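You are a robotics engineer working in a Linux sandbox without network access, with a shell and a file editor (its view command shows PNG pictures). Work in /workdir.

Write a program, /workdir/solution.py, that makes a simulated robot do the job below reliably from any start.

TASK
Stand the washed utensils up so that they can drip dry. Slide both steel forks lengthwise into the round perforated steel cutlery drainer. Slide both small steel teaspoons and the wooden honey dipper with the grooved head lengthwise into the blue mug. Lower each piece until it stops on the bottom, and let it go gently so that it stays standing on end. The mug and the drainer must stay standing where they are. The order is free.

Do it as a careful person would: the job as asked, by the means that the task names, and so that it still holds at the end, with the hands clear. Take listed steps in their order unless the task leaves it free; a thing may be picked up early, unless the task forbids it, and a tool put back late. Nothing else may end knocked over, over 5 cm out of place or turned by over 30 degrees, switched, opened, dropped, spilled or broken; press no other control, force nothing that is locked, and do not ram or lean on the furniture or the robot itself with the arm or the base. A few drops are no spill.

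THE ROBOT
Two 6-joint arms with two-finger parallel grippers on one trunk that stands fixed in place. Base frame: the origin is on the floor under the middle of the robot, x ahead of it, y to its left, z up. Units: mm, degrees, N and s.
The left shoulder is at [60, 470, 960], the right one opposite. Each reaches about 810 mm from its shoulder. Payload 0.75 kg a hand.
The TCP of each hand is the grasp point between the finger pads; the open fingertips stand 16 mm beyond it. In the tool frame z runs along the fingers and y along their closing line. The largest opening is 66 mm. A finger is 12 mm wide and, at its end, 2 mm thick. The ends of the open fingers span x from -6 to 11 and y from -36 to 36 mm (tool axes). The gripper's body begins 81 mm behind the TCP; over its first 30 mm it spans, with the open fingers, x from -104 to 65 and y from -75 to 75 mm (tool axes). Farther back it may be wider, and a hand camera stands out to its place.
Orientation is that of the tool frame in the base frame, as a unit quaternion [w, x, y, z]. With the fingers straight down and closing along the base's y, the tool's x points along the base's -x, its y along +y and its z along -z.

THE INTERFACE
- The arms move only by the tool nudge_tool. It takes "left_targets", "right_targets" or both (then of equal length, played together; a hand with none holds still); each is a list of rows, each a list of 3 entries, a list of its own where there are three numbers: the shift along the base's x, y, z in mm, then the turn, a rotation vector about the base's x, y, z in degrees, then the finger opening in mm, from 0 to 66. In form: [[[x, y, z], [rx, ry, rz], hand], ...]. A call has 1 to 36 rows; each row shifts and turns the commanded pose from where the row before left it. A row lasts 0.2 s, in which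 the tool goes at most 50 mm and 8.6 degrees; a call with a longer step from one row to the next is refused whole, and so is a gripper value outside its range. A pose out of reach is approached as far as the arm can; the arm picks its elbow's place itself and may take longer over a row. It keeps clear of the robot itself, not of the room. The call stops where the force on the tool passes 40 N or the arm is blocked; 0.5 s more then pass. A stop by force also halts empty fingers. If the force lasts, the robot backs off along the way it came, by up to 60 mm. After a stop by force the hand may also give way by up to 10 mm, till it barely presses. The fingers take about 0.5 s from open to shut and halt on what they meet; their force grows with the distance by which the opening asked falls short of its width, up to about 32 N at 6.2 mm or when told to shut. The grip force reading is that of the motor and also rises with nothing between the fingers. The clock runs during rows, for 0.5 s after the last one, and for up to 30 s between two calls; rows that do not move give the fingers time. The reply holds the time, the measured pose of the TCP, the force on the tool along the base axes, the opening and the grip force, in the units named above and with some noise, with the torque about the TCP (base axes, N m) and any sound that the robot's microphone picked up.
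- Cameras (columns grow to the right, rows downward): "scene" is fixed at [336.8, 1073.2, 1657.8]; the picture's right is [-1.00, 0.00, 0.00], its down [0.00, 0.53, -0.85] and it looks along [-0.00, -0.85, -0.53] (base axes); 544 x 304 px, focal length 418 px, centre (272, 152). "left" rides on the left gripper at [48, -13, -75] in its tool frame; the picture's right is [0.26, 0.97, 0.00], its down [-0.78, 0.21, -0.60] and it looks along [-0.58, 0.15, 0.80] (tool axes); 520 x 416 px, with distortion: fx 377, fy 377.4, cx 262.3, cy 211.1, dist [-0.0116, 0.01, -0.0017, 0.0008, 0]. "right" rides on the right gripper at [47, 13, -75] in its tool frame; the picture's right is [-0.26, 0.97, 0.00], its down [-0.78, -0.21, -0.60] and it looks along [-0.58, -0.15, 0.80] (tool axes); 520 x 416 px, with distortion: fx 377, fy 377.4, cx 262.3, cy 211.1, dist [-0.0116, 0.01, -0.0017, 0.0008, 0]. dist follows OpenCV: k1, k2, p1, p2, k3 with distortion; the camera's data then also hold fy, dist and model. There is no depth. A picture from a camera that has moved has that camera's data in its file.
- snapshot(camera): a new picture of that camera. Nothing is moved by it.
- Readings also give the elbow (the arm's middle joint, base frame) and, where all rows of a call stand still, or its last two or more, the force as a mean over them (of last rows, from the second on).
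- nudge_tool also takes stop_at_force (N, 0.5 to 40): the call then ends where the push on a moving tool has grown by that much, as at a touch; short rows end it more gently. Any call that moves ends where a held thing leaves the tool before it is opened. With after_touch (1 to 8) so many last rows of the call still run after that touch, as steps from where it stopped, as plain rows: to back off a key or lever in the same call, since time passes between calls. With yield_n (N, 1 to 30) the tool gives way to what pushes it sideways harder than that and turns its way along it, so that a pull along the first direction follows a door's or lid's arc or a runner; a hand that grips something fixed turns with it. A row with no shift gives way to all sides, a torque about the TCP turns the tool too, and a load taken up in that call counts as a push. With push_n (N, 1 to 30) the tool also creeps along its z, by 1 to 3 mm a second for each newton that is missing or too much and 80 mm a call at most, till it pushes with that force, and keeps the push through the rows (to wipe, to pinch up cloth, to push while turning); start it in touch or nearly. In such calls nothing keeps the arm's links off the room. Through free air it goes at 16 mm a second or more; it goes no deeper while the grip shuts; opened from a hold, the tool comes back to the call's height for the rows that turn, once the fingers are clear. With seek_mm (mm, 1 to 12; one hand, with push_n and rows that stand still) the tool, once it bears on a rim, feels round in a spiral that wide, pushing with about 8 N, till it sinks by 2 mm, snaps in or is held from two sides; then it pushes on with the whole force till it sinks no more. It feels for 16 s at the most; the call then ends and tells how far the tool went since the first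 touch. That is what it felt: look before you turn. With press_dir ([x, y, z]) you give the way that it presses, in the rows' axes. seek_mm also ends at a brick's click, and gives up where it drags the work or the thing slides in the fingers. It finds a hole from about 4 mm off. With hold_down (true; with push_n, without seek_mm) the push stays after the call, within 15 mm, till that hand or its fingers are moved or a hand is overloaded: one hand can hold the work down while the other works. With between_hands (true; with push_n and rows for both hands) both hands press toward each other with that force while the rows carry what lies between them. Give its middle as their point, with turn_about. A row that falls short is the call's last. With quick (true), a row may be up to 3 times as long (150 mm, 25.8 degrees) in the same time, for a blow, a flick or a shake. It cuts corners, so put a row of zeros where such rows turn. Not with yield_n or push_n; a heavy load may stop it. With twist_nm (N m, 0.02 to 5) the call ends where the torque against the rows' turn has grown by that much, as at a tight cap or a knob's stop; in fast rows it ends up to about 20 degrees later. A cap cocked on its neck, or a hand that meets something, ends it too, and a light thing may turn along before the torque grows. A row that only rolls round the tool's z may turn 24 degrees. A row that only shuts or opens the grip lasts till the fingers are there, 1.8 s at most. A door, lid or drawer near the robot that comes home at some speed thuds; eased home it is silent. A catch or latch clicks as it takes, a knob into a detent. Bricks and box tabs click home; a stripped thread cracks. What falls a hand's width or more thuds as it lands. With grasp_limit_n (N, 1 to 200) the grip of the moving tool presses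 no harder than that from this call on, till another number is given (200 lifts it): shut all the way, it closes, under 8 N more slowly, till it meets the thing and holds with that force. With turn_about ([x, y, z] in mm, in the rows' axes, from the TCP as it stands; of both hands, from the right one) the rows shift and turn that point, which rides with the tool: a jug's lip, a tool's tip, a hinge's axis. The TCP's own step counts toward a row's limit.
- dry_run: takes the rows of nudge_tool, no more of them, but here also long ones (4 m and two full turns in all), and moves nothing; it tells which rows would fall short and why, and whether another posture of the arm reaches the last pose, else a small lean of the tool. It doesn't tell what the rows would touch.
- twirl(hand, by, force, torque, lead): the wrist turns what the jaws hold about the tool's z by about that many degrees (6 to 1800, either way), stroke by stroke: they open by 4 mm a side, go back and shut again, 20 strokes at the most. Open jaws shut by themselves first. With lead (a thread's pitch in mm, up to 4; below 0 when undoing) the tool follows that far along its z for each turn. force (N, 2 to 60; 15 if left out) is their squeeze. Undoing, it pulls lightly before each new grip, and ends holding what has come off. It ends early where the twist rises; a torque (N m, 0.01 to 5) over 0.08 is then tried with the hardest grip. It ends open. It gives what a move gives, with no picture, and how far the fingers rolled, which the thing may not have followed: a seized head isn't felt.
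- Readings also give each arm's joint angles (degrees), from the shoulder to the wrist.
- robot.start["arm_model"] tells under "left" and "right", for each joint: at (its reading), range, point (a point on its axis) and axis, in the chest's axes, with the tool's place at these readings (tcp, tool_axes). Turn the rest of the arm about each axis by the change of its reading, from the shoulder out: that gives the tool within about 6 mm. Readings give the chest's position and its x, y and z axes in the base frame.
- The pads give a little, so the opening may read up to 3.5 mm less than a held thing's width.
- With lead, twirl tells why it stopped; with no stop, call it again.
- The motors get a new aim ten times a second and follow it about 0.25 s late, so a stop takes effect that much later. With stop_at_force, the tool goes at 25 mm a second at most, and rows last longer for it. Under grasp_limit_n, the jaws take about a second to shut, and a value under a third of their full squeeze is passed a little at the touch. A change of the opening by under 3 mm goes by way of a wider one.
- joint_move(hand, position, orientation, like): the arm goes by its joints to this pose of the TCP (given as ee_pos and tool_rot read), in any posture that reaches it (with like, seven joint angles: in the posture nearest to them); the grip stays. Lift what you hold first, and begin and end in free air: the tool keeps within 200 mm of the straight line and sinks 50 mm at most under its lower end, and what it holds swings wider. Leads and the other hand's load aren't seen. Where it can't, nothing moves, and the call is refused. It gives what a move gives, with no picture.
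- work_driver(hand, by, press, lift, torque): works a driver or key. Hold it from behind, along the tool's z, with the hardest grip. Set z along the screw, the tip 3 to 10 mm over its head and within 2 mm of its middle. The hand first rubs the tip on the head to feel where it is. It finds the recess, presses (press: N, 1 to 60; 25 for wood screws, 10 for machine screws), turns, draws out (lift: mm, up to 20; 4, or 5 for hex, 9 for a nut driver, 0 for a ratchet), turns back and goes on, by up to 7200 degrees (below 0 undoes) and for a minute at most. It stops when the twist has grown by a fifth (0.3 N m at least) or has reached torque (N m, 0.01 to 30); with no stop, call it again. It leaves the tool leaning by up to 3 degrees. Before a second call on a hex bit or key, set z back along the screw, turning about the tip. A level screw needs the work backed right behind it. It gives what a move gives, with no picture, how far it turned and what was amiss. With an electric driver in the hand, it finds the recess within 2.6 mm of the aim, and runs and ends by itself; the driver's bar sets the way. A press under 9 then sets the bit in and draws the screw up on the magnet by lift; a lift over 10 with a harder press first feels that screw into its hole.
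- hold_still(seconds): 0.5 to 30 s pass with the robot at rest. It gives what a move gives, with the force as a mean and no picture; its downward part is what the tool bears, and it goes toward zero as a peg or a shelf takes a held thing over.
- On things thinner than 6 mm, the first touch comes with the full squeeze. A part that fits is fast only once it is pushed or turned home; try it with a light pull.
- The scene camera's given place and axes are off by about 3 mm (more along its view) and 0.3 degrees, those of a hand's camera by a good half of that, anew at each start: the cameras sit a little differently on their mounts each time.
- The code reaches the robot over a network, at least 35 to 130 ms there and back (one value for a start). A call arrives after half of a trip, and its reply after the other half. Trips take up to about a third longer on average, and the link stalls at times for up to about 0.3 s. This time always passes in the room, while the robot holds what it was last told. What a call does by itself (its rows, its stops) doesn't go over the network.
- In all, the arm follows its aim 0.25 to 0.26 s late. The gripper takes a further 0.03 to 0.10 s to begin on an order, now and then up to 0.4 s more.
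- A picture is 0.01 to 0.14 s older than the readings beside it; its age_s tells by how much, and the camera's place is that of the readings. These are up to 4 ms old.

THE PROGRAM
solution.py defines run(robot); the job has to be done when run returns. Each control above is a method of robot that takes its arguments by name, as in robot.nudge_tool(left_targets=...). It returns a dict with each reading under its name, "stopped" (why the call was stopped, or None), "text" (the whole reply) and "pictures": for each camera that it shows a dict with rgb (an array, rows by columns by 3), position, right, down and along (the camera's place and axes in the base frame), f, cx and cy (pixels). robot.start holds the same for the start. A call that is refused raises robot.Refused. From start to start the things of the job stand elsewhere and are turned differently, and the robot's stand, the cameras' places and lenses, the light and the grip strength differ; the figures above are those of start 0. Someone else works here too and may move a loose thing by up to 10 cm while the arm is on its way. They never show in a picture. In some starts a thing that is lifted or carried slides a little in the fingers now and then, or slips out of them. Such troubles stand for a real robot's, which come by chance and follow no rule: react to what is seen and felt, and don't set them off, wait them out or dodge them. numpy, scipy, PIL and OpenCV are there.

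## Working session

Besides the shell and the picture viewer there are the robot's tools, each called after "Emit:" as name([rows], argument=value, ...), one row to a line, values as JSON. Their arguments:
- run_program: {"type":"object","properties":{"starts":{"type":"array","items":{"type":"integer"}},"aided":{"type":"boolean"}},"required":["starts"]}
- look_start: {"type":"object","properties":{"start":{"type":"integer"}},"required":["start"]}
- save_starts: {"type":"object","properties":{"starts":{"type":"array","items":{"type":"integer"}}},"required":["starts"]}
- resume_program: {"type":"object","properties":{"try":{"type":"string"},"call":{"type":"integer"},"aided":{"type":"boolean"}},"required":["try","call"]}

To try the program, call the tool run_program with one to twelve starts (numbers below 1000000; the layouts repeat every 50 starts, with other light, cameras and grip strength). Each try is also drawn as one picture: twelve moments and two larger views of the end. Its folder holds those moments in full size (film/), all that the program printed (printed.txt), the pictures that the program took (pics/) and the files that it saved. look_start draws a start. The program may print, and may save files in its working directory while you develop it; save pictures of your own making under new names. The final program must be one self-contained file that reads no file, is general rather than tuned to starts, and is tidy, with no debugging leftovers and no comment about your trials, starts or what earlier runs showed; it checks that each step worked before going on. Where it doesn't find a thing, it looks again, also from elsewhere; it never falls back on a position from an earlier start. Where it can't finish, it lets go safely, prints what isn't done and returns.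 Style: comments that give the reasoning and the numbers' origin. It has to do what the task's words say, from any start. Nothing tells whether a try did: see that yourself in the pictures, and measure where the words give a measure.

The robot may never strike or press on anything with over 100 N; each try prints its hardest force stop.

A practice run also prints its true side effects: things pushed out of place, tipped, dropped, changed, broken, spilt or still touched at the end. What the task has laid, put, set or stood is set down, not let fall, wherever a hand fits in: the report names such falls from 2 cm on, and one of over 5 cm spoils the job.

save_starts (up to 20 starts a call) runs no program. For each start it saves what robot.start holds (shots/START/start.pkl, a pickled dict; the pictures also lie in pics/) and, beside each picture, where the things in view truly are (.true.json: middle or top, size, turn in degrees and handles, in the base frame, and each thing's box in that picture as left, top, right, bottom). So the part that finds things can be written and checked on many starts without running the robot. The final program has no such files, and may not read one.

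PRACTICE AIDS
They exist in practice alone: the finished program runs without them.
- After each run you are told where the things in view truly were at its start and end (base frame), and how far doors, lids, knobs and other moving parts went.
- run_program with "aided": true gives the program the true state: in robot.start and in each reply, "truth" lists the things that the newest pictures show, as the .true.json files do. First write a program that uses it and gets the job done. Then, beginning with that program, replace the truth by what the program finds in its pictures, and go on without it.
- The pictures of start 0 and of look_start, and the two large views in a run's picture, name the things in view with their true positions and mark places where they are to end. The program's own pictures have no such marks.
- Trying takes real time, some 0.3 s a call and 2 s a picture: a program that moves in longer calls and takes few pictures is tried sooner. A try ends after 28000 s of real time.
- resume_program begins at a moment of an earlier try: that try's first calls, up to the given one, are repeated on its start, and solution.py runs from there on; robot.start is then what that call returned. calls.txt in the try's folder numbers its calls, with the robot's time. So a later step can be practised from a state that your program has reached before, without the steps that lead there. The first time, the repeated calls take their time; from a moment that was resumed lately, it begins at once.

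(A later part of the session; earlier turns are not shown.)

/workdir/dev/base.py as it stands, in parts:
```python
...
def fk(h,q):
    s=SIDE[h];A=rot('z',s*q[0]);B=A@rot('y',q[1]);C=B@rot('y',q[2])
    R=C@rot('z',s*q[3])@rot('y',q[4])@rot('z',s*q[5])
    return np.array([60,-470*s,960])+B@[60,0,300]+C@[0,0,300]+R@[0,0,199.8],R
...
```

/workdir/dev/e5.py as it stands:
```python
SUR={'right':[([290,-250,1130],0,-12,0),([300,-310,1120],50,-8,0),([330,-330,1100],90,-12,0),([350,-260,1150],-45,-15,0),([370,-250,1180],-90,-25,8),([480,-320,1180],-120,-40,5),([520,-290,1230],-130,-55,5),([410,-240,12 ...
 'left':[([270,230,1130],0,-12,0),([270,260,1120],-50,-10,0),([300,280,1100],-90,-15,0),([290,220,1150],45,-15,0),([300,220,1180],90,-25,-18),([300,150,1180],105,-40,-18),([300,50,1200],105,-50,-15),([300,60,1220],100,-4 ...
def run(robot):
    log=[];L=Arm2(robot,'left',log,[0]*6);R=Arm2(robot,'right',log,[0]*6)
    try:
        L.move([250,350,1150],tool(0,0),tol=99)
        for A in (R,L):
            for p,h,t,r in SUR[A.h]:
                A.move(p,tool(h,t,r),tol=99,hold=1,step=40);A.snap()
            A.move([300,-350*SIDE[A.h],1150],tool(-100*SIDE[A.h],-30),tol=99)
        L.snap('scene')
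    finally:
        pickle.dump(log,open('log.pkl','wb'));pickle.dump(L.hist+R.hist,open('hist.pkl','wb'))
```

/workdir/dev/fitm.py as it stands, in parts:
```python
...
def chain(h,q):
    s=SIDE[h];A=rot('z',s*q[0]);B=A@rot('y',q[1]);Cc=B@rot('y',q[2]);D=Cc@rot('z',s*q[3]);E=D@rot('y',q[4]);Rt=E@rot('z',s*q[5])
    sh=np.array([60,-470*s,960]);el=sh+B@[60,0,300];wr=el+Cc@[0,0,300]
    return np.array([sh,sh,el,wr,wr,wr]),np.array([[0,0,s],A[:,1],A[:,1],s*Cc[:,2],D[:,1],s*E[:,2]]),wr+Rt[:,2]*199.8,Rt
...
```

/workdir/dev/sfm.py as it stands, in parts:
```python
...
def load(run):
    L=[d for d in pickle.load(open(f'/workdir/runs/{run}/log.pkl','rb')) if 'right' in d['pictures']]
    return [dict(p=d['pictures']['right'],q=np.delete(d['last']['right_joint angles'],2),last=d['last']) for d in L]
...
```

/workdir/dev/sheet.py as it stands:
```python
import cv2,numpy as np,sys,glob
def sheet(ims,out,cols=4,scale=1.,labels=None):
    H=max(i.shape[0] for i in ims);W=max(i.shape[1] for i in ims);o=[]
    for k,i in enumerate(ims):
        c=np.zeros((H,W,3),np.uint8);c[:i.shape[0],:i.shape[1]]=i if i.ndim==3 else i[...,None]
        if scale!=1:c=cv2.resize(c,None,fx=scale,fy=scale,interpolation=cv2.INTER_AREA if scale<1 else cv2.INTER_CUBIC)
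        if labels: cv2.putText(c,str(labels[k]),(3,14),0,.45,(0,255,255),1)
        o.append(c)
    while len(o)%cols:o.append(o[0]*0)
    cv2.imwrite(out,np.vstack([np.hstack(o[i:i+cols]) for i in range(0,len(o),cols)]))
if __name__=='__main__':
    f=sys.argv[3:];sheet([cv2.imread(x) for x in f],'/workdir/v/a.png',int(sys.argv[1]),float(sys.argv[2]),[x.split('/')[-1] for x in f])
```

Emit:
run_program(starts=[2,3,4,8,9,11,13,15,22,25], aided=true)

```text
start 2: the program ran to its end; ended at 46 s after 40 calls; force stops 0; side effects: none; picture: runs/009_start2/film.png
truly, at the start (base frame, mm): fork middle [395.0, -230.0, 911.0], turned -90.0 degrees; fork middle [449.0, -172.0, 911.0], turned -81.0 degrees; teaspoon middle [389.0, 245.0, 907.0], turned -101.0 degrees; small spoon middle [459.0, 284.0, 902.0], turned 0.0 degrees; honey dipper middle [519.0, -178.0, 909.0], turned 0.0 degrees; mug middle [425.0, -5.0, 947.0], turned 168.0 degrees; black plate middle [569.0, 71.0, 1168.0], turned -80.0 degrees; drinking glass middle [605.0, -3.0, 1034.0], turned -89.0 degrees; drinking glass middle [641.0, 163.0, 1034.0], turned -10.0 degrees; deep bowl middle [670.0, 88.0, 1158.0], turned -77.0 degrees; drinking glass middle [673.0, 9.0, 1034.0], turned -69.0 degrees; cutlery drainer middle [660.0, -129.0, 967.0], turned -72.0 degrees; bamboo dish rack middle [701.0, 94.0, 1021.0], turned -80.0 degrees; flowered plate middle [717.0, 97.0, 1183.0], turned -77.0 degrees
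truly, at the end (base frame, mm): fork middle [395.0, -230.0, 911.0], turned -90.0 degrees; fork middle [449.0, -172.0, 911.0], turned -81.0 degrees; teaspoon middle [389.0, 245.0, 907.0], turned -101.0 degrees; small spoon middle [459.0, 284.0, 902.0], turned 0.0 degrees; honey dipper middle [519.0, -178.0, 909.0], turned 0.0 degrees; black plate middle [569.0, 71.0, 1168.0], turned -80.0 degrees; mug middle [425.0, -5.0, 947.0], turned 168.0 degrees; dish cloth middle [667.0, -264.0, 910.0], its own corners [[566.0, -220.0, 903.0], [574.0, -317.0, 912.0], [764.0, -280.0, 919.0], [762.0, -234.0, 903.0]], 39% lying open

start 3: the program ran to its end; ended at 47 s after 40 calls; force stops 0; side effects: none; picture: runs/009_start3/film.png
truly, at the start (base frame, mm): fork middle [289.0, -219.0, 911.0], turned -104.0 degrees; cutlery drainer top [560.0, -128.0, 903.0], turned -90.0 degrees; fork middle [360.0, -253.0, 912.0], turned 96.0 degrees; teaspoon middle [283.0, 245.0, 907.0], turned 75.0 degrees; mug top [285.0, 87.0, 907.0], turned 7.0 degrees; small spoon middle [359.0, 284.0, 902.0], turned 0.0 degrees; honey dipper middle [419.0, -178.0, 909.0], turned 0.0 degrees; mug middle [303.0, 89.0, 947.0], turned 7.0 degrees; black plate middle [469.0, 71.0, 1168.0], turned -80.0 degrees; drinking glass middle [505.0, -3.0, 1034.0], turned -89.0 degrees; drinking glass middle [541.0, 163.0, 1034.0], turned -10.0 degrees; cutlery drainer middle [560.0, -129.0, 967.0], turned -72.0 degrees; deep bowl middle [570.0, 88.0, 1158.0], turned -77.0 degrees; drinking glass middle [573.0, 9.0, 1034.0], turned -69.0 degrees; dish cloth middle [567.0, -264.0, 910.0], its own corners [[466.0, -220.0, 903.0], [474.0, -317.0, 912.0], [664.0, -280.0, 919.0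], [662.0, -234.0, 903.0]], 39% lying open; bamboo dish rack middle [601.0, 94.0, 1021.0], turned -80.0 degrees
truly, at the end (base frame, mm): fork middle [289.0, -219.0, 911.0], turned -104.0 degrees; fork middle [360.0, -253.0, 912.0], turned 96.0 degrees; teaspoon middle [283.0, 245.0, 907.0], turned 75.0 degrees; small spoon middle [359.0, 284.0, 902.0], turned 0.0 degrees; honey dipper middle [419.0, -178.0, 909.0], turned 0.0 degrees; drinking glass middle [541.0, 163.0, 1034.0], turned -10.0 degrees; black plate middle [469.0, 71.0, 1168.0], turned -80.0 degrees; mug middle [303.0, 89.0, 947.0], turned 7.0 degrees; dish cloth middle [567.0, -264.0, 910.0], its own corners [[466.0, -220.0, 903.0], [474.0, -317.0, 912.0], [664.0, -280.0, 919.0], [662.0, -234.0, 903.0]], 39% lying open; deep bowl middle [570.0, 88.0, 1158.0], turned -77.0 degrees; cutlery drainer middle [560.0, -129.0, 967.0], turned -72.0 degrees; bamboo dish rack middle [601.0, 94.0, 1021.0], turned -80.0 degrees; drinking glass middle [505.0, -3.0, 1034.0], turned -89.0 degrees; tap spout middle [649.0, -606.0, 1189.0], turned to 0.0 degrees (shut -15.0, open 50.0); nylon fork middle [650.0, -114.0, 998.0], turned -21.0 degrees; white soup plate middle [516.0, -595.0, 845.0], turned -90.0 degrees
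truly, parts that move: tap spout turns from -15 (shut) to 50 (open) degrees: 0 at the start, 0 to 0 on the way, 0 at the end

start 4: the program ran to its end; ended at 48 s after 40 calls; force stops 0; side effects: none; picture: runs/009_start4/film.png
truly, at the start (base frame, mm): fork middle [359.0, -290.0, 911.0], turned 87.0 degrees; fork middle [405.0, -280.0, 911.0], turned -90.0 degrees; teaspoon middle [328.0, 213.0, 907.0], turned -108.0 degrees; small spoon middle [409.0, 234.0, 902.0], turned 0.0 degrees; honey dipper middle [469.0, -228.0, 909.0], turned 0.0 degrees; mug middle [365.0, -79.0, 947.0], turned -178.0 degrees; black plate middle [519.0, 21.0, 1168.0], turned -80.0 degrees; drinking glass middle [555.0, -53.0, 1034.0], turned -89.0 degrees; drinking glass middle [591.0, 113.0, 1034.0], turned -10.0 degrees; cutlery drainer middle [591.0, -203.0, 967.0], turned -92.0 degrees; deep bowl middle [620.0, 38.0, 1158.0], turned -77.0 degrees; drinking glass middle [623.0, -41.0, 1034.0], turned -69.0 degrees; bamboo dish rack middle [651.0, 44.0, 1021.0], turned -80.0 degrees; dish cloth middle [617.0, -314.0, 910.0], its own corners [[516.0, -270.0, 903.0], [524.0, -367.0, 912.0], [714.0, -330.0, 919.0], [712.0, -284.0, 903.0]], 39% lying open; flowered plate middle [667.0, 47.0, 1183.0], turned -77.0 degrees; nylon fork middle [700.0, -164.0, 998.0], turned -21.0 degrees
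truly, at the end (base frame, mm): fork middle [359.0, -290.0, 911.0], turned 87.0 degrees; fork middle [405.0, -280.0, 911.0], turned -90.0 degrees; teaspoon middle [328.0, 213.0, 907.0], turned -108.0 degrees; mug top [383.0, -78.0, 907.0], turned -178.0 degrees; small spoon middle [409.0, 234.0, 902.0], turned 0.0 degrees; honey dipper middle [469.0, -228.0, 909.0], turned 0.0 degrees; mug middle [365.0, -79.0, 947.0], turned -178.0 degrees; cutlery drainer middle [591.0, -203.0, 967.0], turned -92.0 degrees; drinking glass middle [591.0, 113.0, 1034.0], turned -10.0 degrees; black plate middle [519.0, 21.0, 1168.0], turned -80.0 degrees; dish cloth middle [617.0, -314.0, 910.0], its own corners [[516.0, -270.0, 903.0], [524.0, -367.0, 912.0], [714.0, -330.0, 919.0], [712.0, -284.0, 903.0]], 39% lying open; drinking glass middle [555.0, -53.0, 1034.0], turned -89.0 degrees; deep bowl middle [620.0, 38.0, 1158.0], turned -77.0 degrees

start 8: the program ran to its end; ended at 50 s after 40 calls; force stops 0; side effects: none; picture: runs/009_start8/film.png
truly, at the start (base frame, mm): fork middle [291.0, -193.0, 911.0], turned -85.0 degrees; fork middle [355.0, -230.0, 911.0], turned -90.0 degrees; teaspoon middle [303.0, 140.0, 907.0], turned -169.0 degrees; mug top [327.0, 28.0, 907.0], turned -92.0 degrees; small spoon middle [359.0, 284.0, 902.0], turned 0.0 degrees; honey dipper middle [419.0, -178.0, 909.0], turned 0.0 degrees; mug middle [327.0, 10.0, 947.0], turned -92.0 degrees; black plate middle [469.0, 71.0, 1168.0], turned -80.0 degrees; drinking glass middle [505.0, -3.0, 1034.0], turned -89.0 degrees; cutlery drainer middle [560.0, -129.0, 967.0], turned -72.0 degrees; drinking glass middle [541.0, 163.0, 1034.0], turned -10.0 degrees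; drinking glass middle [573.0, 9.0, 1034.0], turned -69.0 degrees; dish cloth middle [567.0, -264.0, 910.0], its own corners [[466.0, -220.0, 903.0], [474.0, -317.0, 912.0], [664.0, -280.0, 919.0], [662.0, -234.0, 903.0]], 39% lying open; bamboo dish rack middle [601.0, 94.0, 1021.0], turned -80.0 degrees; nylon fork middle [650.0, -114.0, 998.0], turned -21.0 degrees; utensil pot middle [659.0, -88.0, 963.0], turned -90.0 degrees
truly, at the end (base frame, mm): fork middle [291.0, -193.0, 911.0], turned -85.0 degrees; fork middle [355.0, -230.0, 911.0], turned -90.0 degrees; teaspoon middle [303.0, 140.0, 907.0], turned -169.0 degrees; mug top [327.0, 28.0, 907.0], turned -92.0 degrees; small spoon middle [359.0, 284.0, 902.0], turned 0.0 degrees; honey dipper middle [419.0, -178.0, 909.0], turned 0.0 degrees; black plate middle [469.0, 71.0, 1168.0], turned -80.0 degrees; dish cloth middle [567.0, -264.0, 910.0], its own corners [[466.0, -220.0, 903.0], [474.0, -317.0, 912.0], [664.0, -280.0, 919.0], [662.0, -234.0, 903.0]], 39% lying open; mug middle [327.0, 10.0, 947.0], turned -92.0 degrees; cutlery drainer middle [560.0, -129.0, 967.0], turned -72.0 degrees; bamboo dish rack middle [601.0, 94.0, 1021.0], turned -80.0 degrees; drinking glass middle [505.0, -3.0, 1034.0], turned -89.0 degrees; nylon fork middle [650.0, -114.0, 998.0], turned -21.0 degrees

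start 9: the program ran to its end; ended at 49 s after 40 calls; force stops 0; side effects: none; picture: runs/009_start9/film.png
truly, at the start (base frame, mm): fork middle [295.0, -330.0, 911.0], turned -90.0 degrees; fork middle [355.0, -330.0, 911.0], turned -90.0 degrees; teaspoon middle [288.0, 191.0, 907.0], turned -93.0 degrees; mug top [305.0, -163.0, 907.0], turned 2.0 degrees; small spoon middle [359.0, 184.0, 902.0], turned 0.0 degrees; honey dipper middle [419.0, -278.0, 909.0], turned 0.0 degrees; dish cloth middle [567.0, -364.0, 910.0], its own corners [[466.0, -320.0, 903.0], [474.0, -417.0, 912.0], [664.0, -380.0, 919.0], [662.0, -334.0, 903.0]], 39% lying open; mug middle [323.0, -162.0, 947.0], turned 2.0 degrees; cutlery drainer middle [560.0, -229.0, 967.0], turned -72.0 degrees; nylon fork middle [650.0, -214.0, 998.0], turned -21.0 degrees; drinking glass middle [505.0, -103.0, 1034.0], turned -89.0 degrees; sponge middle [705.0, -314.0, 962.0]; white soup plate middle [516.0, -695.0, 845.0], turned -90.0 degrees; deep nylon spoon middle [687.0, -198.0, 1021.0], turned -61.0 degrees; tap spout middle [649.0, -706.0, 1189.0], turned to 0.0 degrees (shut -15.0, open 50.0); drinking glass middle [573.0, -91.0, 1034.0], turned -69.0 degrees
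truly, at the end (base frame, mm): fork middle [295.0, -330.0, 911.0], turned -90.0 degrees; fork middle [355.0, -330.0, 911.0], turned -90.0 degrees; teaspoon middle [288.0, 191.0, 907.0], turned -93.0 degrees; mug top [305.0, -163.0, 907.0], turned 2.0 degrees; small spoon middle [359.0, 184.0, 902.0], turned 0.0 degrees; honey dipper middle [419.0, -278.0, 909.0], turned 0.0 degrees; mug middle [323.0, -162.0, 947.0], turned 2.0 degrees; drinking glass middle [505.0, -103.0, 1034.0], turned -89.0 degrees; cutlery drainer middle [560.0, -229.0, 967.0], turned -72.0 degrees; dish cloth middle [567.0, -364.0, 910.0], its own corners [[466.0, -320.0, 903.0], [474.0, -417.0, 912.0], [664.0, -380.0, 919.0], [662.0, -334.0, 903.0]], 39% lying open; black plate middle [469.0, -29.0, 1168.0], turned -80.0 degrees; drinking glass middle [573.0, -91.0, 1034.0], turned -69.0 degrees; nylon fork middle [650.0, -214.0, 998.0], turned -21.0 degrees; deep nylon spoon middle [687.0, -198.0, 1021.0], turned -61.0 degrees; deep bowl middle [570.0, -12.0, 1158.0], turned -77.0 degrees; utensil pot middle [659.0, -188.0, 963.0], turned -90.0 degrees
truly, parts that move: tap spout turns from -15 (shut) to 50 (open) degrees: 0 at the start, 0 to 0 on the way, 0 at the end

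start 11: the program ran to its end; ended at 48 s after 40 calls; force stops 0; side effects: none; picture: runs/009_start11/film.png
truly, at the start (base frame, mm): fork middle [295.0, -230.0, 911.0], turned -90.0 degrees; fork middle [353.0, -206.0, 911.0], turned -95.0 degrees; teaspoon middle [289.0, 182.0, 907.0], turned -102.0 degrees; small spoon middle [359.0, 284.0, 902.0], turned 0.0 degrees; honey dipper middle [419.0, -178.0, 909.0], turned 0.0 degrees; mug middle [314.0, -27.0, 947.0], turned 34.0 degrees; black plate middle [469.0, 71.0, 1168.0], turned -80.0 degrees; drinking glass middle [505.0, -3.0, 1034.0], turned -89.0 degrees; drinking glass middle [541.0, 163.0, 1034.0], turned -10.0 degrees; cutlery drainer middle [507.0, -151.0, 967.0], turned -93.0 degrees; deep bowl middle [570.0, 88.0, 1158.0], turned -77.0 degrees; drinking glass middle [573.0, 9.0, 1034.0], turned -69.0 degrees; bamboo dish rack middle [601.0, 94.0, 1021.0], turned -80.0 degrees; flowered plate middle [617.0, 97.0, 1183.0], turned -77.0 degrees; dish cloth middle [567.0, -264.0, 910.0], its own corners [[466.0, -220.0, 903.0], [474.0, -317.0, 912.0], [664.0, -280.0, 919.0], [662.0, -234.0, 903.0]], 39% lying open; drinking glass middle [642.0, 22.0, 1034.0], turned -51.0 degrees
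truly, at the end (base frame, mm): fork middle [295.0, -230.0, 911.0], turned -90.0 degrees; cutlery drainer top [507.0, -150.0, 903.0], turned -111.0 degrees; fork middle [353.0, -206.0, 911.0], turned -95.0 degrees; teaspoon middle [289.0, 182.0, 907.0], turned -102.0 degrees; mug top [299.0, -37.0, 907.0], turned 34.0 degrees; small spoon middle [359.0, 284.0, 902.0], turned 0.0 degrees; honey dipper middle [419.0, -178.0, 909.0], turned 0.0 degrees; drinking glass middle [541.0, 163.0, 1034.0], turned -10.0 degrees; black plate middle [469.0, 71.0, 1168.0], turned -80.0 degrees; cutlery drainer middle [507.0, -151.0, 967.0], turned -93.0 degrees; dish cloth middle [567.0, -264.0, 910.0], its own corners [[466.0, -220.0, 903.0], [474.0, -317.0, 912.0], [664.0, -280.0, 919.0], [662.0, -234.0, 903.0]], 39% lying open; deep bowl middle [570.0, 88.0, 1158.0], turned -77.0 degrees; mug middle [314.0, -27.0, 947.0], turned 34.0 degrees; flowered plate middle [617.0, 97.0, 1183.0], turned -77.0 degrees; bamboo dish rack middle [601.0, 94.0, 1021.0], turned -80.0 degrees; drinking glass middle [505.0, -3.0, 1034.0], turned -89.0 degrees

start 13: the program ran to its end; ended at 45 s after 40 calls; force stops 0; side effects: none; picture: runs/009_start13/film.png
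truly, at the start (base frame, mm): fork middle [345.0, -330.0, 911.0], turned -90.0 degrees; cutlery drainer top [579.0, -242.0, 903.0], turned 84.0 degrees; fork middle [401.0, -358.0, 912.0], turned 93.0 degrees; teaspoon middle [356.0, 29.0, 907.0], turned -9.0 degrees; small spoon middle [409.0, 184.0, 902.0], turned 0.0 degrees; honey dipper middle [469.0, -278.0, 909.0], turned 0.0 degrees; mug middle [361.0, -141.0, 947.0], turned -59.0 degrees; drinking glass middle [555.0, -103.0, 1034.0], turned -89.0 degrees; black plate middle [519.0, -29.0, 1168.0], turned -80.0 degrees; cutlery drainer middle [579.0, -241.0, 967.0], turned 102.0 degrees; drinking glass middle [623.0, -91.0, 1034.0], turned -69.0 degrees; dish cloth middle [617.0, -364.0, 910.0], its own corners [[516.0, -320.0, 903.0], [524.0, -417.0, 912.0], [714.0, -380.0, 919.0], [712.0, -334.0, 903.0]], 39% lying open; deep bowl middle [620.0, -12.0, 1158.0], turned -77.0 degrees; nylon fork middle [700.0, -214.0, 998.0], turned -21.0 degrees
truly, at the end (base frame, mm): fork middle [345.0, -330.0, 911.0], turned -90.0 degrees; fork middle [401.0, -358.0, 912.0], turned 93.0 degrees; teaspoon middle [356.0, 29.0, 907.0], turned -9.0 degrees; small spoon middle [409.0, 184.0, 902.0], turned 0.0 degrees; honey dipper middle [469.0, -278.0, 909.0], turned 0.0 degrees; mug middle [361.0, -141.0, 947.0], turned -59.0 degrees; cutlery drainer middle [579.0, -241.0, 967.0], turned 102.0 degrees; drinking glass middle [555.0, -103.0, 1034.0], turned -89.0 degrees; black plate middle [519.0, -29.0, 1168.0], turned -80.0 degrees; dish cloth middle [617.0, -364.0, 910.0], its own corners [[516.0, -320.0, 903.0], [524.0, -417.0, 912.0], [714.0, -380.0, 919.0], [712.0, -334.0, 903.0]], 39% lying open; drinking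 glass middle [591.0, 63.0, 1034.0], turned -10.0 degrees; drinking glass middle [623.0, -91.0, 1034.0], turned -69.0 degrees; nylon fork middle [700.0, -214.0, 998.0], turned -21.0 degrees

start 15: the program ran to its end; ended at 46 s after 40 calls; force stops 0; side effects: none; picture: runs/009_start15/film.png
truly, at the start (base frame, mm): fork middle [395.0, -230.0, 911.0], turned -90.0 degrees; fork middle [466.0, -233.0, 911.0], turned 83.0 degrees; teaspoon middle [418.0, 91.0, 907.0], turned 104.0 degrees; small spoon middle [459.0, 284.0, 902.0], turned 0.0 degrees; honey dipper middle [519.0, -178.0, 909.0], turned 0.0 degrees; mug middle [425.0, -51.0, 947.0], turned 168.0 degrees; black plate middle [569.0, 71.0, 1168.0], turned -80.0 degrees; drinking glass middle [605.0, -3.0, 1034.0], turned -89.0 degrees; cutlery drainer middle [660.0, -129.0, 967.0], turned -72.0 degrees; drinking glass middle [641.0, 163.0, 1034.0], turned -10.0 degrees; dish cloth middle [667.0, -264.0, 910.0], its own corners [[566.0, -220.0, 903.0], [574.0, -317.0, 912.0], [764.0, -280.0, 919.0], [762.0, -234.0, 903.0]], 39% lying open; drinking glass middle [673.0, 9.0, 1034.0], turned -69.0 degrees; deep bowl middle [670.0, 88.0, 1158.0], turned -77.0 degrees; bamboo dish rack middle [701.0, 94.0, 1021.0], turned -80.0 degrees; nylon fork middle [750.0, -114.0, 998.0], turned -21.0 degrees; flowered plate middle [717.0, 97.0, 1183.0], turned -77.0 degrees
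truly, at the end (base frame, mm): fork middle [395.0, -230.0, 911.0], turned -90.0 degrees; fork middle [466.0, -233.0, 911.0], turned 83.0 degrees; teaspoon middle [418.0, 91.0, 907.0], turned 104.0 degrees; small spoon middle [459.0, 284.0, 902.0], turned 0.0 degrees; honey dipper middle [519.0, -178.0, 909.0], turned 0.0 degrees; black plate middle [569.0, 71.0, 1168.0], turned -80.0 degrees; mug middle [425.0, -51.0, 947.0], turned 168.0 degrees; drinking glass middle [641.0, 163.0, 1034.0], turned -10.0 degrees
truly, parts that move: tap spout turns from -15 (shut) to 50 (open) degrees: 0 at the start, 0 to 0 on the way, 0 at the end

start 22: the program ran to its end; ended at 47 s after 40 calls; force stops 0; side effects: none; picture: runs/009_start22/film.png
truly, at the start (base frame, mm): fork middle [290.0, -291.0, 911.0], turned -65.0 degrees; cutlery drainer top [560.0, -228.0, 903.0], turned -90.0 degrees; fork middle [382.0, -325.0, 911.0], turned 91.0 degrees; teaspoon middle [301.0, 82.0, 907.0], turned -177.0 degrees; small spoon middle [359.0, 184.0, 902.0], turned 0.0 degrees; honey dipper middle [419.0, -278.0, 909.0], turned 0.0 degrees; mug middle [316.0, -92.0, 947.0], turned 30.0 degrees; black plate middle [469.0, -29.0, 1168.0], turned -80.0 degrees; drinking glass middle [541.0, 63.0, 1034.0], turned -10.0 degrees; drinking glass middle [505.0, -103.0, 1034.0], turned -89.0 degrees; drinking glass middle [573.0, -91.0, 1034.0], turned -69.0 degrees; bamboo dish rack middle [601.0, -6.0, 1021.0], turned -80.0 degrees; cutlery drainer middle [560.0, -229.0, 967.0], turned -72.0 degrees; flowered plate middle [617.0, -3.0, 1183.0], turned -77.0 degrees; dish cloth middle [567.0, -364.0, 910.0], its own corners [[466.0, -320.0, 903.0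], [474.0, -418.0, 912.0], [664.0, -380.0, 919.0], [662.0, -334.0, 903.0]], 39% lying open; nylon fork middle [649.0, -214.0, 998.0], turned -21.0 degrees
truly, at the end (base frame, mm): fork middle [290.0, -291.0, 911.0], turned -65.0 degrees; fork middle [382.0, -325.0, 911.0], turned 91.0 degrees; teaspoon middle [301.0, 82.0, 907.0], turned -177.0 degrees; mug top [300.0, -101.0, 907.0], turned 30.0 degrees; small spoon middle [359.0, 184.0, 902.0], turned 0.0 degrees; honey dipper middle [419.0, -278.0, 909.0], turned 0.0 degrees; mug middle [316.0, -92.0, 947.0], turned 30.0 degrees; drinking glass middle [505.0, -103.0, 1034.0], turned -89.0 degrees; cutlery drainer middle [560.0, -229.0, 967.0], turned -72.0 degrees; dish cloth middle [567.0, -364.0, 910.0], its own corners [[466.0, -320.0, 903.0], [474.0, -418.0, 912.0], [664.0, -380.0, 919.0], [662.0, -334.0, 903.0]], 39% lying open; black plate middle [469.0, -29.0, 1168.0], turned -80.0 degrees; drinking glass middle [541.0, 63.0, 1034.0], turned -10.0 degrees; drinking glass middle [573.0, -91.0, 1034.0], turned -69.0 degrees; nylon fork middle [649.0, -214.0, 998.0], turned -21.0 degrees; deep nylon spoon middle [687.0, -198.0, 1021.0], turned -61.0 degrees; utensil pot middle [659.0, -188.0, 963.0], turned -90.0 degrees

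start 25: the program ran to its end; ended at 46 s after 40 calls; force stops 0; side effects: none; picture: runs/009_start25/film.png
truly, at the start (base frame, mm): fork middle [295.0, -330.0, 911.0], turned -90.0 degrees; cutlery drainer top [525.0, -247.0, 903.0], turned 158.0 degrees; fork middle [351.0, -355.0, 911.0], turned -99.0 degrees; teaspoon middle [303.0, 102.0, 907.0], turned 86.0 degrees; small spoon middle [359.0, 184.0, 902.0], turned 0.0 degrees; honey dipper middle [419.0, -278.0, 909.0], turned 0.0 degrees; mug middle [322.0, -113.0, 947.0], turned 33.0 degrees; cutlery drainer middle [524.0, -247.0, 967.0], turned 176.0 degrees; drinking glass middle [505.0, -103.0, 1034.0], turned -89.0 degrees; black plate middle [469.0, -29.0, 1168.0], turned -80.0 degrees; dish cloth middle [567.0, -364.0, 910.0], its own corners [[466.0, -320.0, 903.0], [474.0, -418.0, 912.0], [664.0, -380.0, 919.0], [662.0, -334.0, 903.0]], 39% lying open; drinking glass middle [573.0, -91.0, 1034.0], turned -69.0 degrees; nylon fork middle [649.0, -214.0, 998.0], turned -21.0 degrees; deep bowl middle [570.0, -12.0, 1158.0], turned -77.0 degrees; deep nylon spoon middle [687.0, -198.0, 1021.0], turned -61.0 degrees
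truly, at the end (base frame, mm): fork middle [295.0, -330.0, 911.0], turned -90.0 degrees; cutlery drainer top [525.0, -247.0, 903.0], turned 158.0 degrees; fork middle [351.0, -355.0, 911.0], turned -99.0 degrees; teaspoon middle [303.0, 102.0, 907.0], turned 86.0 degrees; small spoon middle [359.0, 184.0, 902.0], turned 0.0 degrees; honey dipper middle [419.0, -278.0, 909.0], turned 0.0 degrees; mug middle [322.0, -113.0, 947.0], turned 33.0 degrees; cutlery drainer middle [524.0, -247.0, 967.0], turned 176.0 degrees; drinking glass middle [505.0, -103.0, 1034.0], turned -89.0 degrees; dish cloth middle [567.0, -364.0, 910.0], its own corners [[466.0, -320.0, 903.0], [474.0, -418.0, 912.0], [664.0, -380.0, 919.0], [662.0, -334.0, 903.0]], 39% lying open; black plate middle [469.0, -29.0, 1168.0], turned -80.0 degrees; drinking glass middle [541.0, 63.0, 1034.0], turned -10.0 degrees; drinking glass middle [573.0, -91.0, 1034.0], turned -69.0 degrees; nylon fork middle [649.0, -214.0, 998.0], turned -21.0 degrees; deep nylon spoon middle [687.0, -198.0, 1021.0], turned -61.0 degrees; deep bowl middle [570.0, -12.0, 1158.0], turned -77.0 degrees
```

```bash
cd /workdir
cat > dev/sag.py <<'E'
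import glob
from sfm import *
np.set_printoptions(precision=2)
exec(open('fitm.py').read().split('def chain')[1].split('def cols')[0].join(['def chain','']))
H=sum([pickle.load(open(f,'rb')) for f in glob.glob('../runs/00[89]*/hist.pkl')],[])
T=[];E=[];LG=[]
for h,qc,qm,lag in H:
    pt,ax,tcp,Rt=chain(h,qm)
    ms=[(.79,pt[1]+(pt[2]-pt[1])*.68,1),(.32,pt[2]+(pt[3]-pt[2])*.35,2),(.41,pt[2]+(pt[3]-pt[2])*.84,3),(.085,pt[3]+Rt[:,2]*47,4),(.42,tcp+Rt@[-34,0,-105],5),(.17,tcp+Rt@[0,0,-45],5)]
    T.append([sum(ax[j]@np.cross(p-pt[j],[0,0,-m*9.81e-3]) for m,p,k in ms if k>=j) for j in range(6)]);E.append(qm-qc);LG.append(lag)
T,E,LG=map(np.array,(T,E,LG))
for j in range(6):
    A=np.c_[T[:,j],LG[:,j],np.ones(len(T))];x=np.linalg.lstsq(A,E[:,j])[0];print(j,x,(E[:,j]-A@x).std(),(E[:,j]+LG[:,j]).std(),T[:,j].mean())
for i in range(len(H)-21,len(H)): print(H[i][0][0],H[i][2].round(),T[i][1:],E[i]+LG[i])
E
cd dev; python3 sag.py | tr -s ' '; cd ..;python3 dev/sheet.py 6 0.6 $(ls runs/009_start25/pics/*t.png | grep -v 000_)
```

```text
0 [ 0. -0.51 0.08] 0.30077672932822297 0.3158828532694704 0.0
1 [ 0.12 -0.88 0.29] 0.3126393572638955 0.3676454119878169 3.831577852440884
2 [-0.71 -0.86 1.49] 0.5851482291655336 0.6129976722335859 3.4093064135470974
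3 [ 1.72 -0.91 -0.39] 0.6079090256811305 0.6538817047427894 -0.05172997801310218
4 [ 1.31 -0.87 0.94] 0.5020222253910234 0.5692337897672173 0.15557243003886675
5 [11.86 -0.41 0.32] 0.6265181215338949 0.7035473805755321 0.015168016717876192
l [ 32. -23. 95. -0. 108. 32.] [ 2.16 3.3 0.07 0.11 -0. ] [-0. 0.66 -0.28 -0.3 0.45 0.14]
l [ 44. -1. 79. 9. 111. 46.] [ 4.32 3.24 -0. -0.01 -0. ] [ 0.14 1.01 -0.34 -0.23 0.67 0.29]
l [ 46. -5. 85. -1. 110. -5.] [ 3.94 3.3 -0. 0.03 -0. ] [ 0.15 0.51 0.06 -0.37 0.2 0.03]
l [ 45. -3. 87. -11. 107. -47.] [ 4.13 3.28 0.03 -0.04 0. ] [ 0.01 1.05 -0.12 0. 0.61 0.11]
l [ 39. -1. 75. 15. 107. 89.] [ 4.23 3.2 -0.04 0. 0. ] [ 0.26 1.27 -0.54 -0.32 0.41 0.69]
l [ 42. -19. 92. 7. 78. 128.] [2.63 3.44 0.02 0.26 0.04] [ 0.17 0.64 -0.35 -0.39 1. 0.49]
l [ 52. -16. 95. 2. 58. 151.] [3.13 3.65 0.05 0.38 0.04] [ 0.27 1.27 -0.21 -0.53 0.8 0.73]
l [ 59. -5. 83. 4. 50. 156.] [4.38 3.72 0.01 0.46 0.04] [ 0.42 1.51 -0.87 -0.13 1.1 0.67]
l [ 64. -7. 83. -15. 51. 153.] [4.13 3.7 0.21 0.46 0.08] [ 0.26 1.25 -0.66 -0.02 1.13 0.15]
l [ 60. -0. 80. 12. 40. 144.] [ 4.94 3.82 -0.03 0.54 0.05] [ 0.19 1.45 -0.92 -0.69 1.47 1. ]
l [ 6. -25. 103. 29. 92. 109.] [ 1.92 3.32 -0.22 0.08 0. ] [ 0.51 0.58 0.2 -0.09 0.4 0.49]
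r [ 39. -0. 79. 8. 112. 42.] [ 4.36 3.25 -0.01 -0.01 -0. ] [0.09 0.52 0.34 0.26 0.16 0.21]
r [ 34. -8. 87. -2. 108. -16.] [ 3.69 3.32 -0.01 0.05 0. ] [-0.61 0.42 -0.29 0.27 0.47 -0.56]
r [ 34. -6. 90. -10. 103. -58.] [ 3.87 3.3 0.01 -0.01 0. ] [-0.29 0.94 -0.32 0.14 0.7 -0.56]
r [ 28. 4. 69. 15. 111. 79.] [ 4.72 3.17 -0.03 -0.01 -0. ] [ 0.1 0.57 0.29 -0.36 0.27 0.01]
r [ 25. -5. 76. 19. 91. 117.] [ 3.92 3.31 -0.1 0.16 0.02] [ 0.13 0.8 -0.31 -0.39 0.64 0.53]
r [ 7. -0. 76. 29. 76. 126.] [ 4.58 3.47 -0.22 0.24 0.01] [-0.01 1.18 -1.14 -0.65 1.02 0.99]
r [ 10. 1. 73. 33. 62. 134.] [ 4.81 3.59 -0.26 0.37 0.01] [ 0.08 1.02 -0.64 -0.89 0.94 1.04]
r [ 17. -16. 99. 45. 54. 114.] [ 3.19 3.72 -0.33 0.33 0.03] [ 0.11 0.27 0.56 -0.65 -0.19 0.62]
r [ 50. -11. 90. 13. 52. 144.] [ 3.71 3.71 -0.06 0.44 0.04] [ 0.31 1.05 -0.61 -1.07 1.15 0.9 ]
r [ 6. -25. 102. 29. 92. 109.] [ 1.9 3.32 -0.22 0.09 0. ] [ 0.3 0.07 -0.21 -0.46 0.38 0.54]
```

View /workdir/v/a.png

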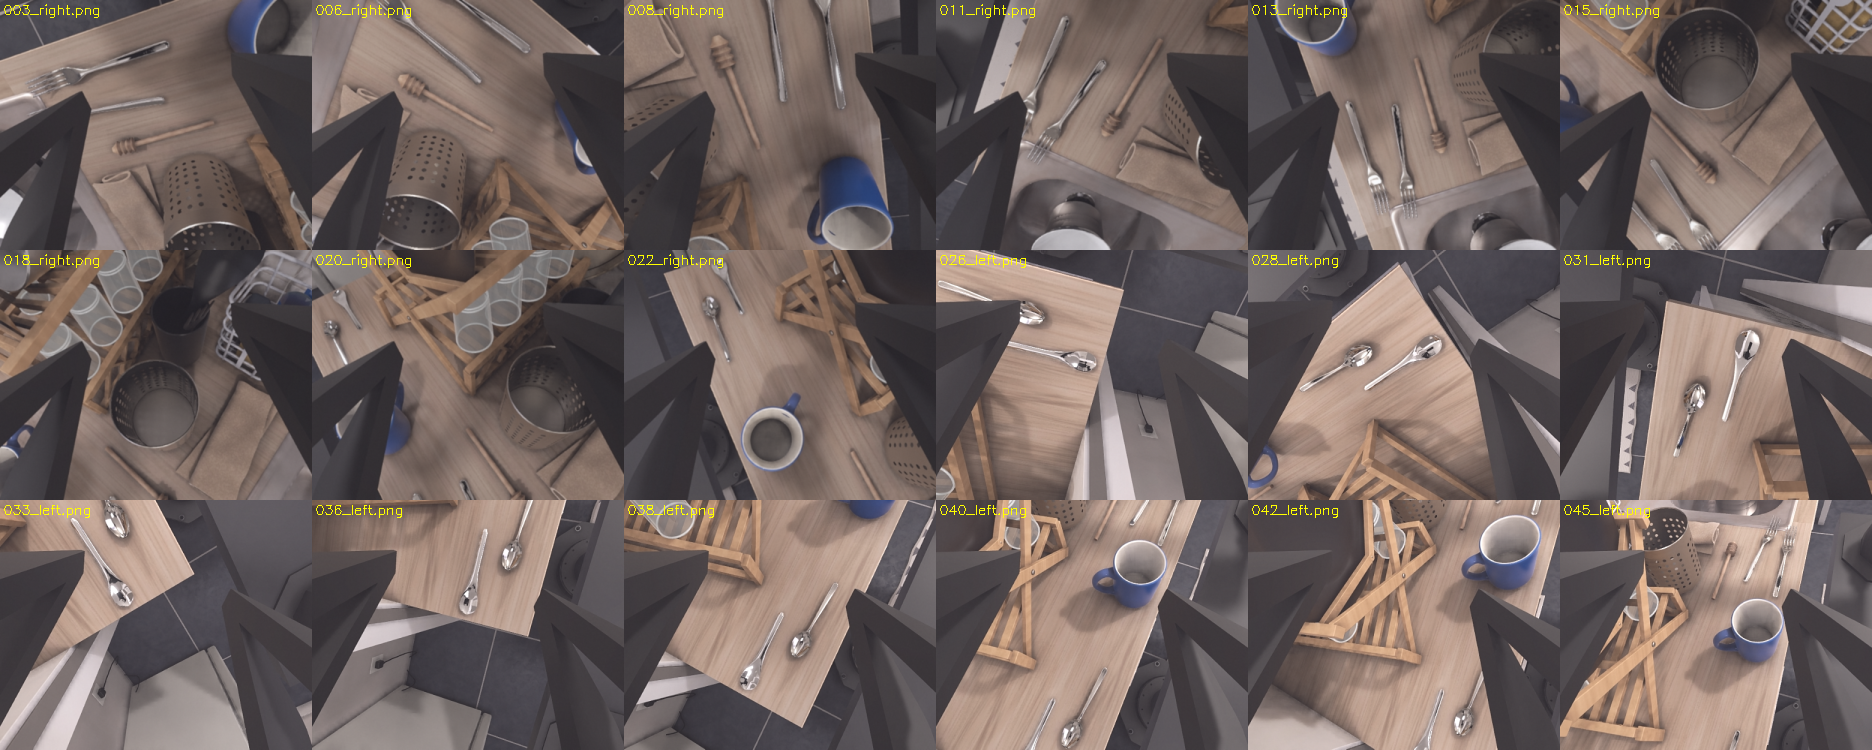

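```bash
cd /workdir/dev; cat > sag.py <<'E'
import glob
from sfm import *
np.set_printoptions(precision=2)
A=[];Y=[];PP=[]
for f in sorted(glob.glob('../runs/00[89]*/hist.pkl')):
  for h,qc,qm,lag in pickle.load(open(f,'rb')):
    p,R=fk(h,qm+lag);pc,Rc_=fk(h,qc);e=Rot.from_matrix(R@Rc_.T).as_rotvec(degrees=True)
    A.append(np.c_[np.cross(R[:,2],[0,0,-1]),np.cross(R[:,0],[0,0,-1])]);Y.append(e);PP.append(p-pc)
    if '008' in f: print(qm.round(),(p-pc).round(1),e.round(1))
A=np.vstack(A);Y=np.concatenate(Y);x=np.linalg.lstsq(A,Y)[0];print(x,Y.std(),(Y-A@x).reshape(-1,3).std(0),np.mean(PP,0),np.std(PP,0))
E
python3 sag.py | tr -s ' '
```

```text
[ 32. -23. 95. 0. 108. 32.] [ 0. -0.8 5.6] [ 0. 0.3 -0.3]
[ 32. -23. 95. -0. 107. 33.] [0.7 1.7 6.3] [0.2 0. 0.4]
[ 33. -23. 96. 1. 107. 32.] [-0.3 -1. 3.6] [-0. 0.7 -0.3]
[ 38. -1. 84. 2. 99. 128.] [ 0.2 -0.6 -2.1] [-1. 0.7 -0. ]
[ 38. -2. 84. 3. 99. 128.] [ 0.2 -0.3 -3.2] [-0.9 0.9 0.1]
[ 47. 15. 88. 2. 79. 138.] [-1.8 -1. -3.4] [-1.3 0.5 0. ]
[ 47. 17. 93. 2. 72. 137.] [-2.4 -2. -3. ] [-1.3 0.3 0.3]
[ 6. -15. 130. 105. 66. 61.] [-0.2 -1.2 -1.9] [-1.1 1. -0.2]
[ 6. -14. 131. 106. 67. 59.] [ 0.2 -2.2 -2.6] [-0.9 1.3 -0.6]
[ 48. 16. 89. 4. 79. 136.] [-2.9 -1.7 -2.6] [-1. 0.7 0. ]
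[ 47. 16. 90. 2. 77. 137.] [-1.9 -3.2 -8.5] [-1.8 1. -0. ]
[ 47. 15. 90. 3. 76. 137.] [-0.9 -3.2 -7.7] [-1.5 0.7 -0.2]
[ 54. 29. 69. -12. 104. 143.] [-1.9 -2.6 -3.6] [-1. 0.4 0.3]
[ 54. 30. 68. -12. 104. 144.] [-0.7 -2.3 -3.9] [-1.4 0.5 0.2]
[ 54. 32. 73. -11. 98. 145.] [-1.8 -2.8 -3.2] [-1.5 0.7 0.3]
[ 10. -18. 116. 67. 59. 96.] [ 1.2 -1.9 -1.5] [-1.3 1.1 -0.3]
[ 10. -18. 117. 70. 60. 93.] [ 1.3 -2.4 -3.9] [-1.1 1.1 -0.5]
[ 10. -17. 116. 69. 61. 94.] [ 1. -1.9 -2.5] [-1.2 1.4 -0. ]
[ 54. 31. 71. -10. 102. 142.] [-1. -1.3 -3.9] [-1.3 0.2 0.1]
[ 54. 31. 69. -12. 103. 144.] [ 0.9 -0.6 -4. ] [-1.5 0.4 0.2]
[ 54. 31. 70. -12. 102. 144.] [ 0.6 -2. -8.2] [-1.8 0.7 -0. ]
[ 1.71 -0.25] 0.7128012065298964 [0.69 0.52 0.28] [ 0.75 -0.71 -1.35] [1.53 1.56 3.8 ]
```

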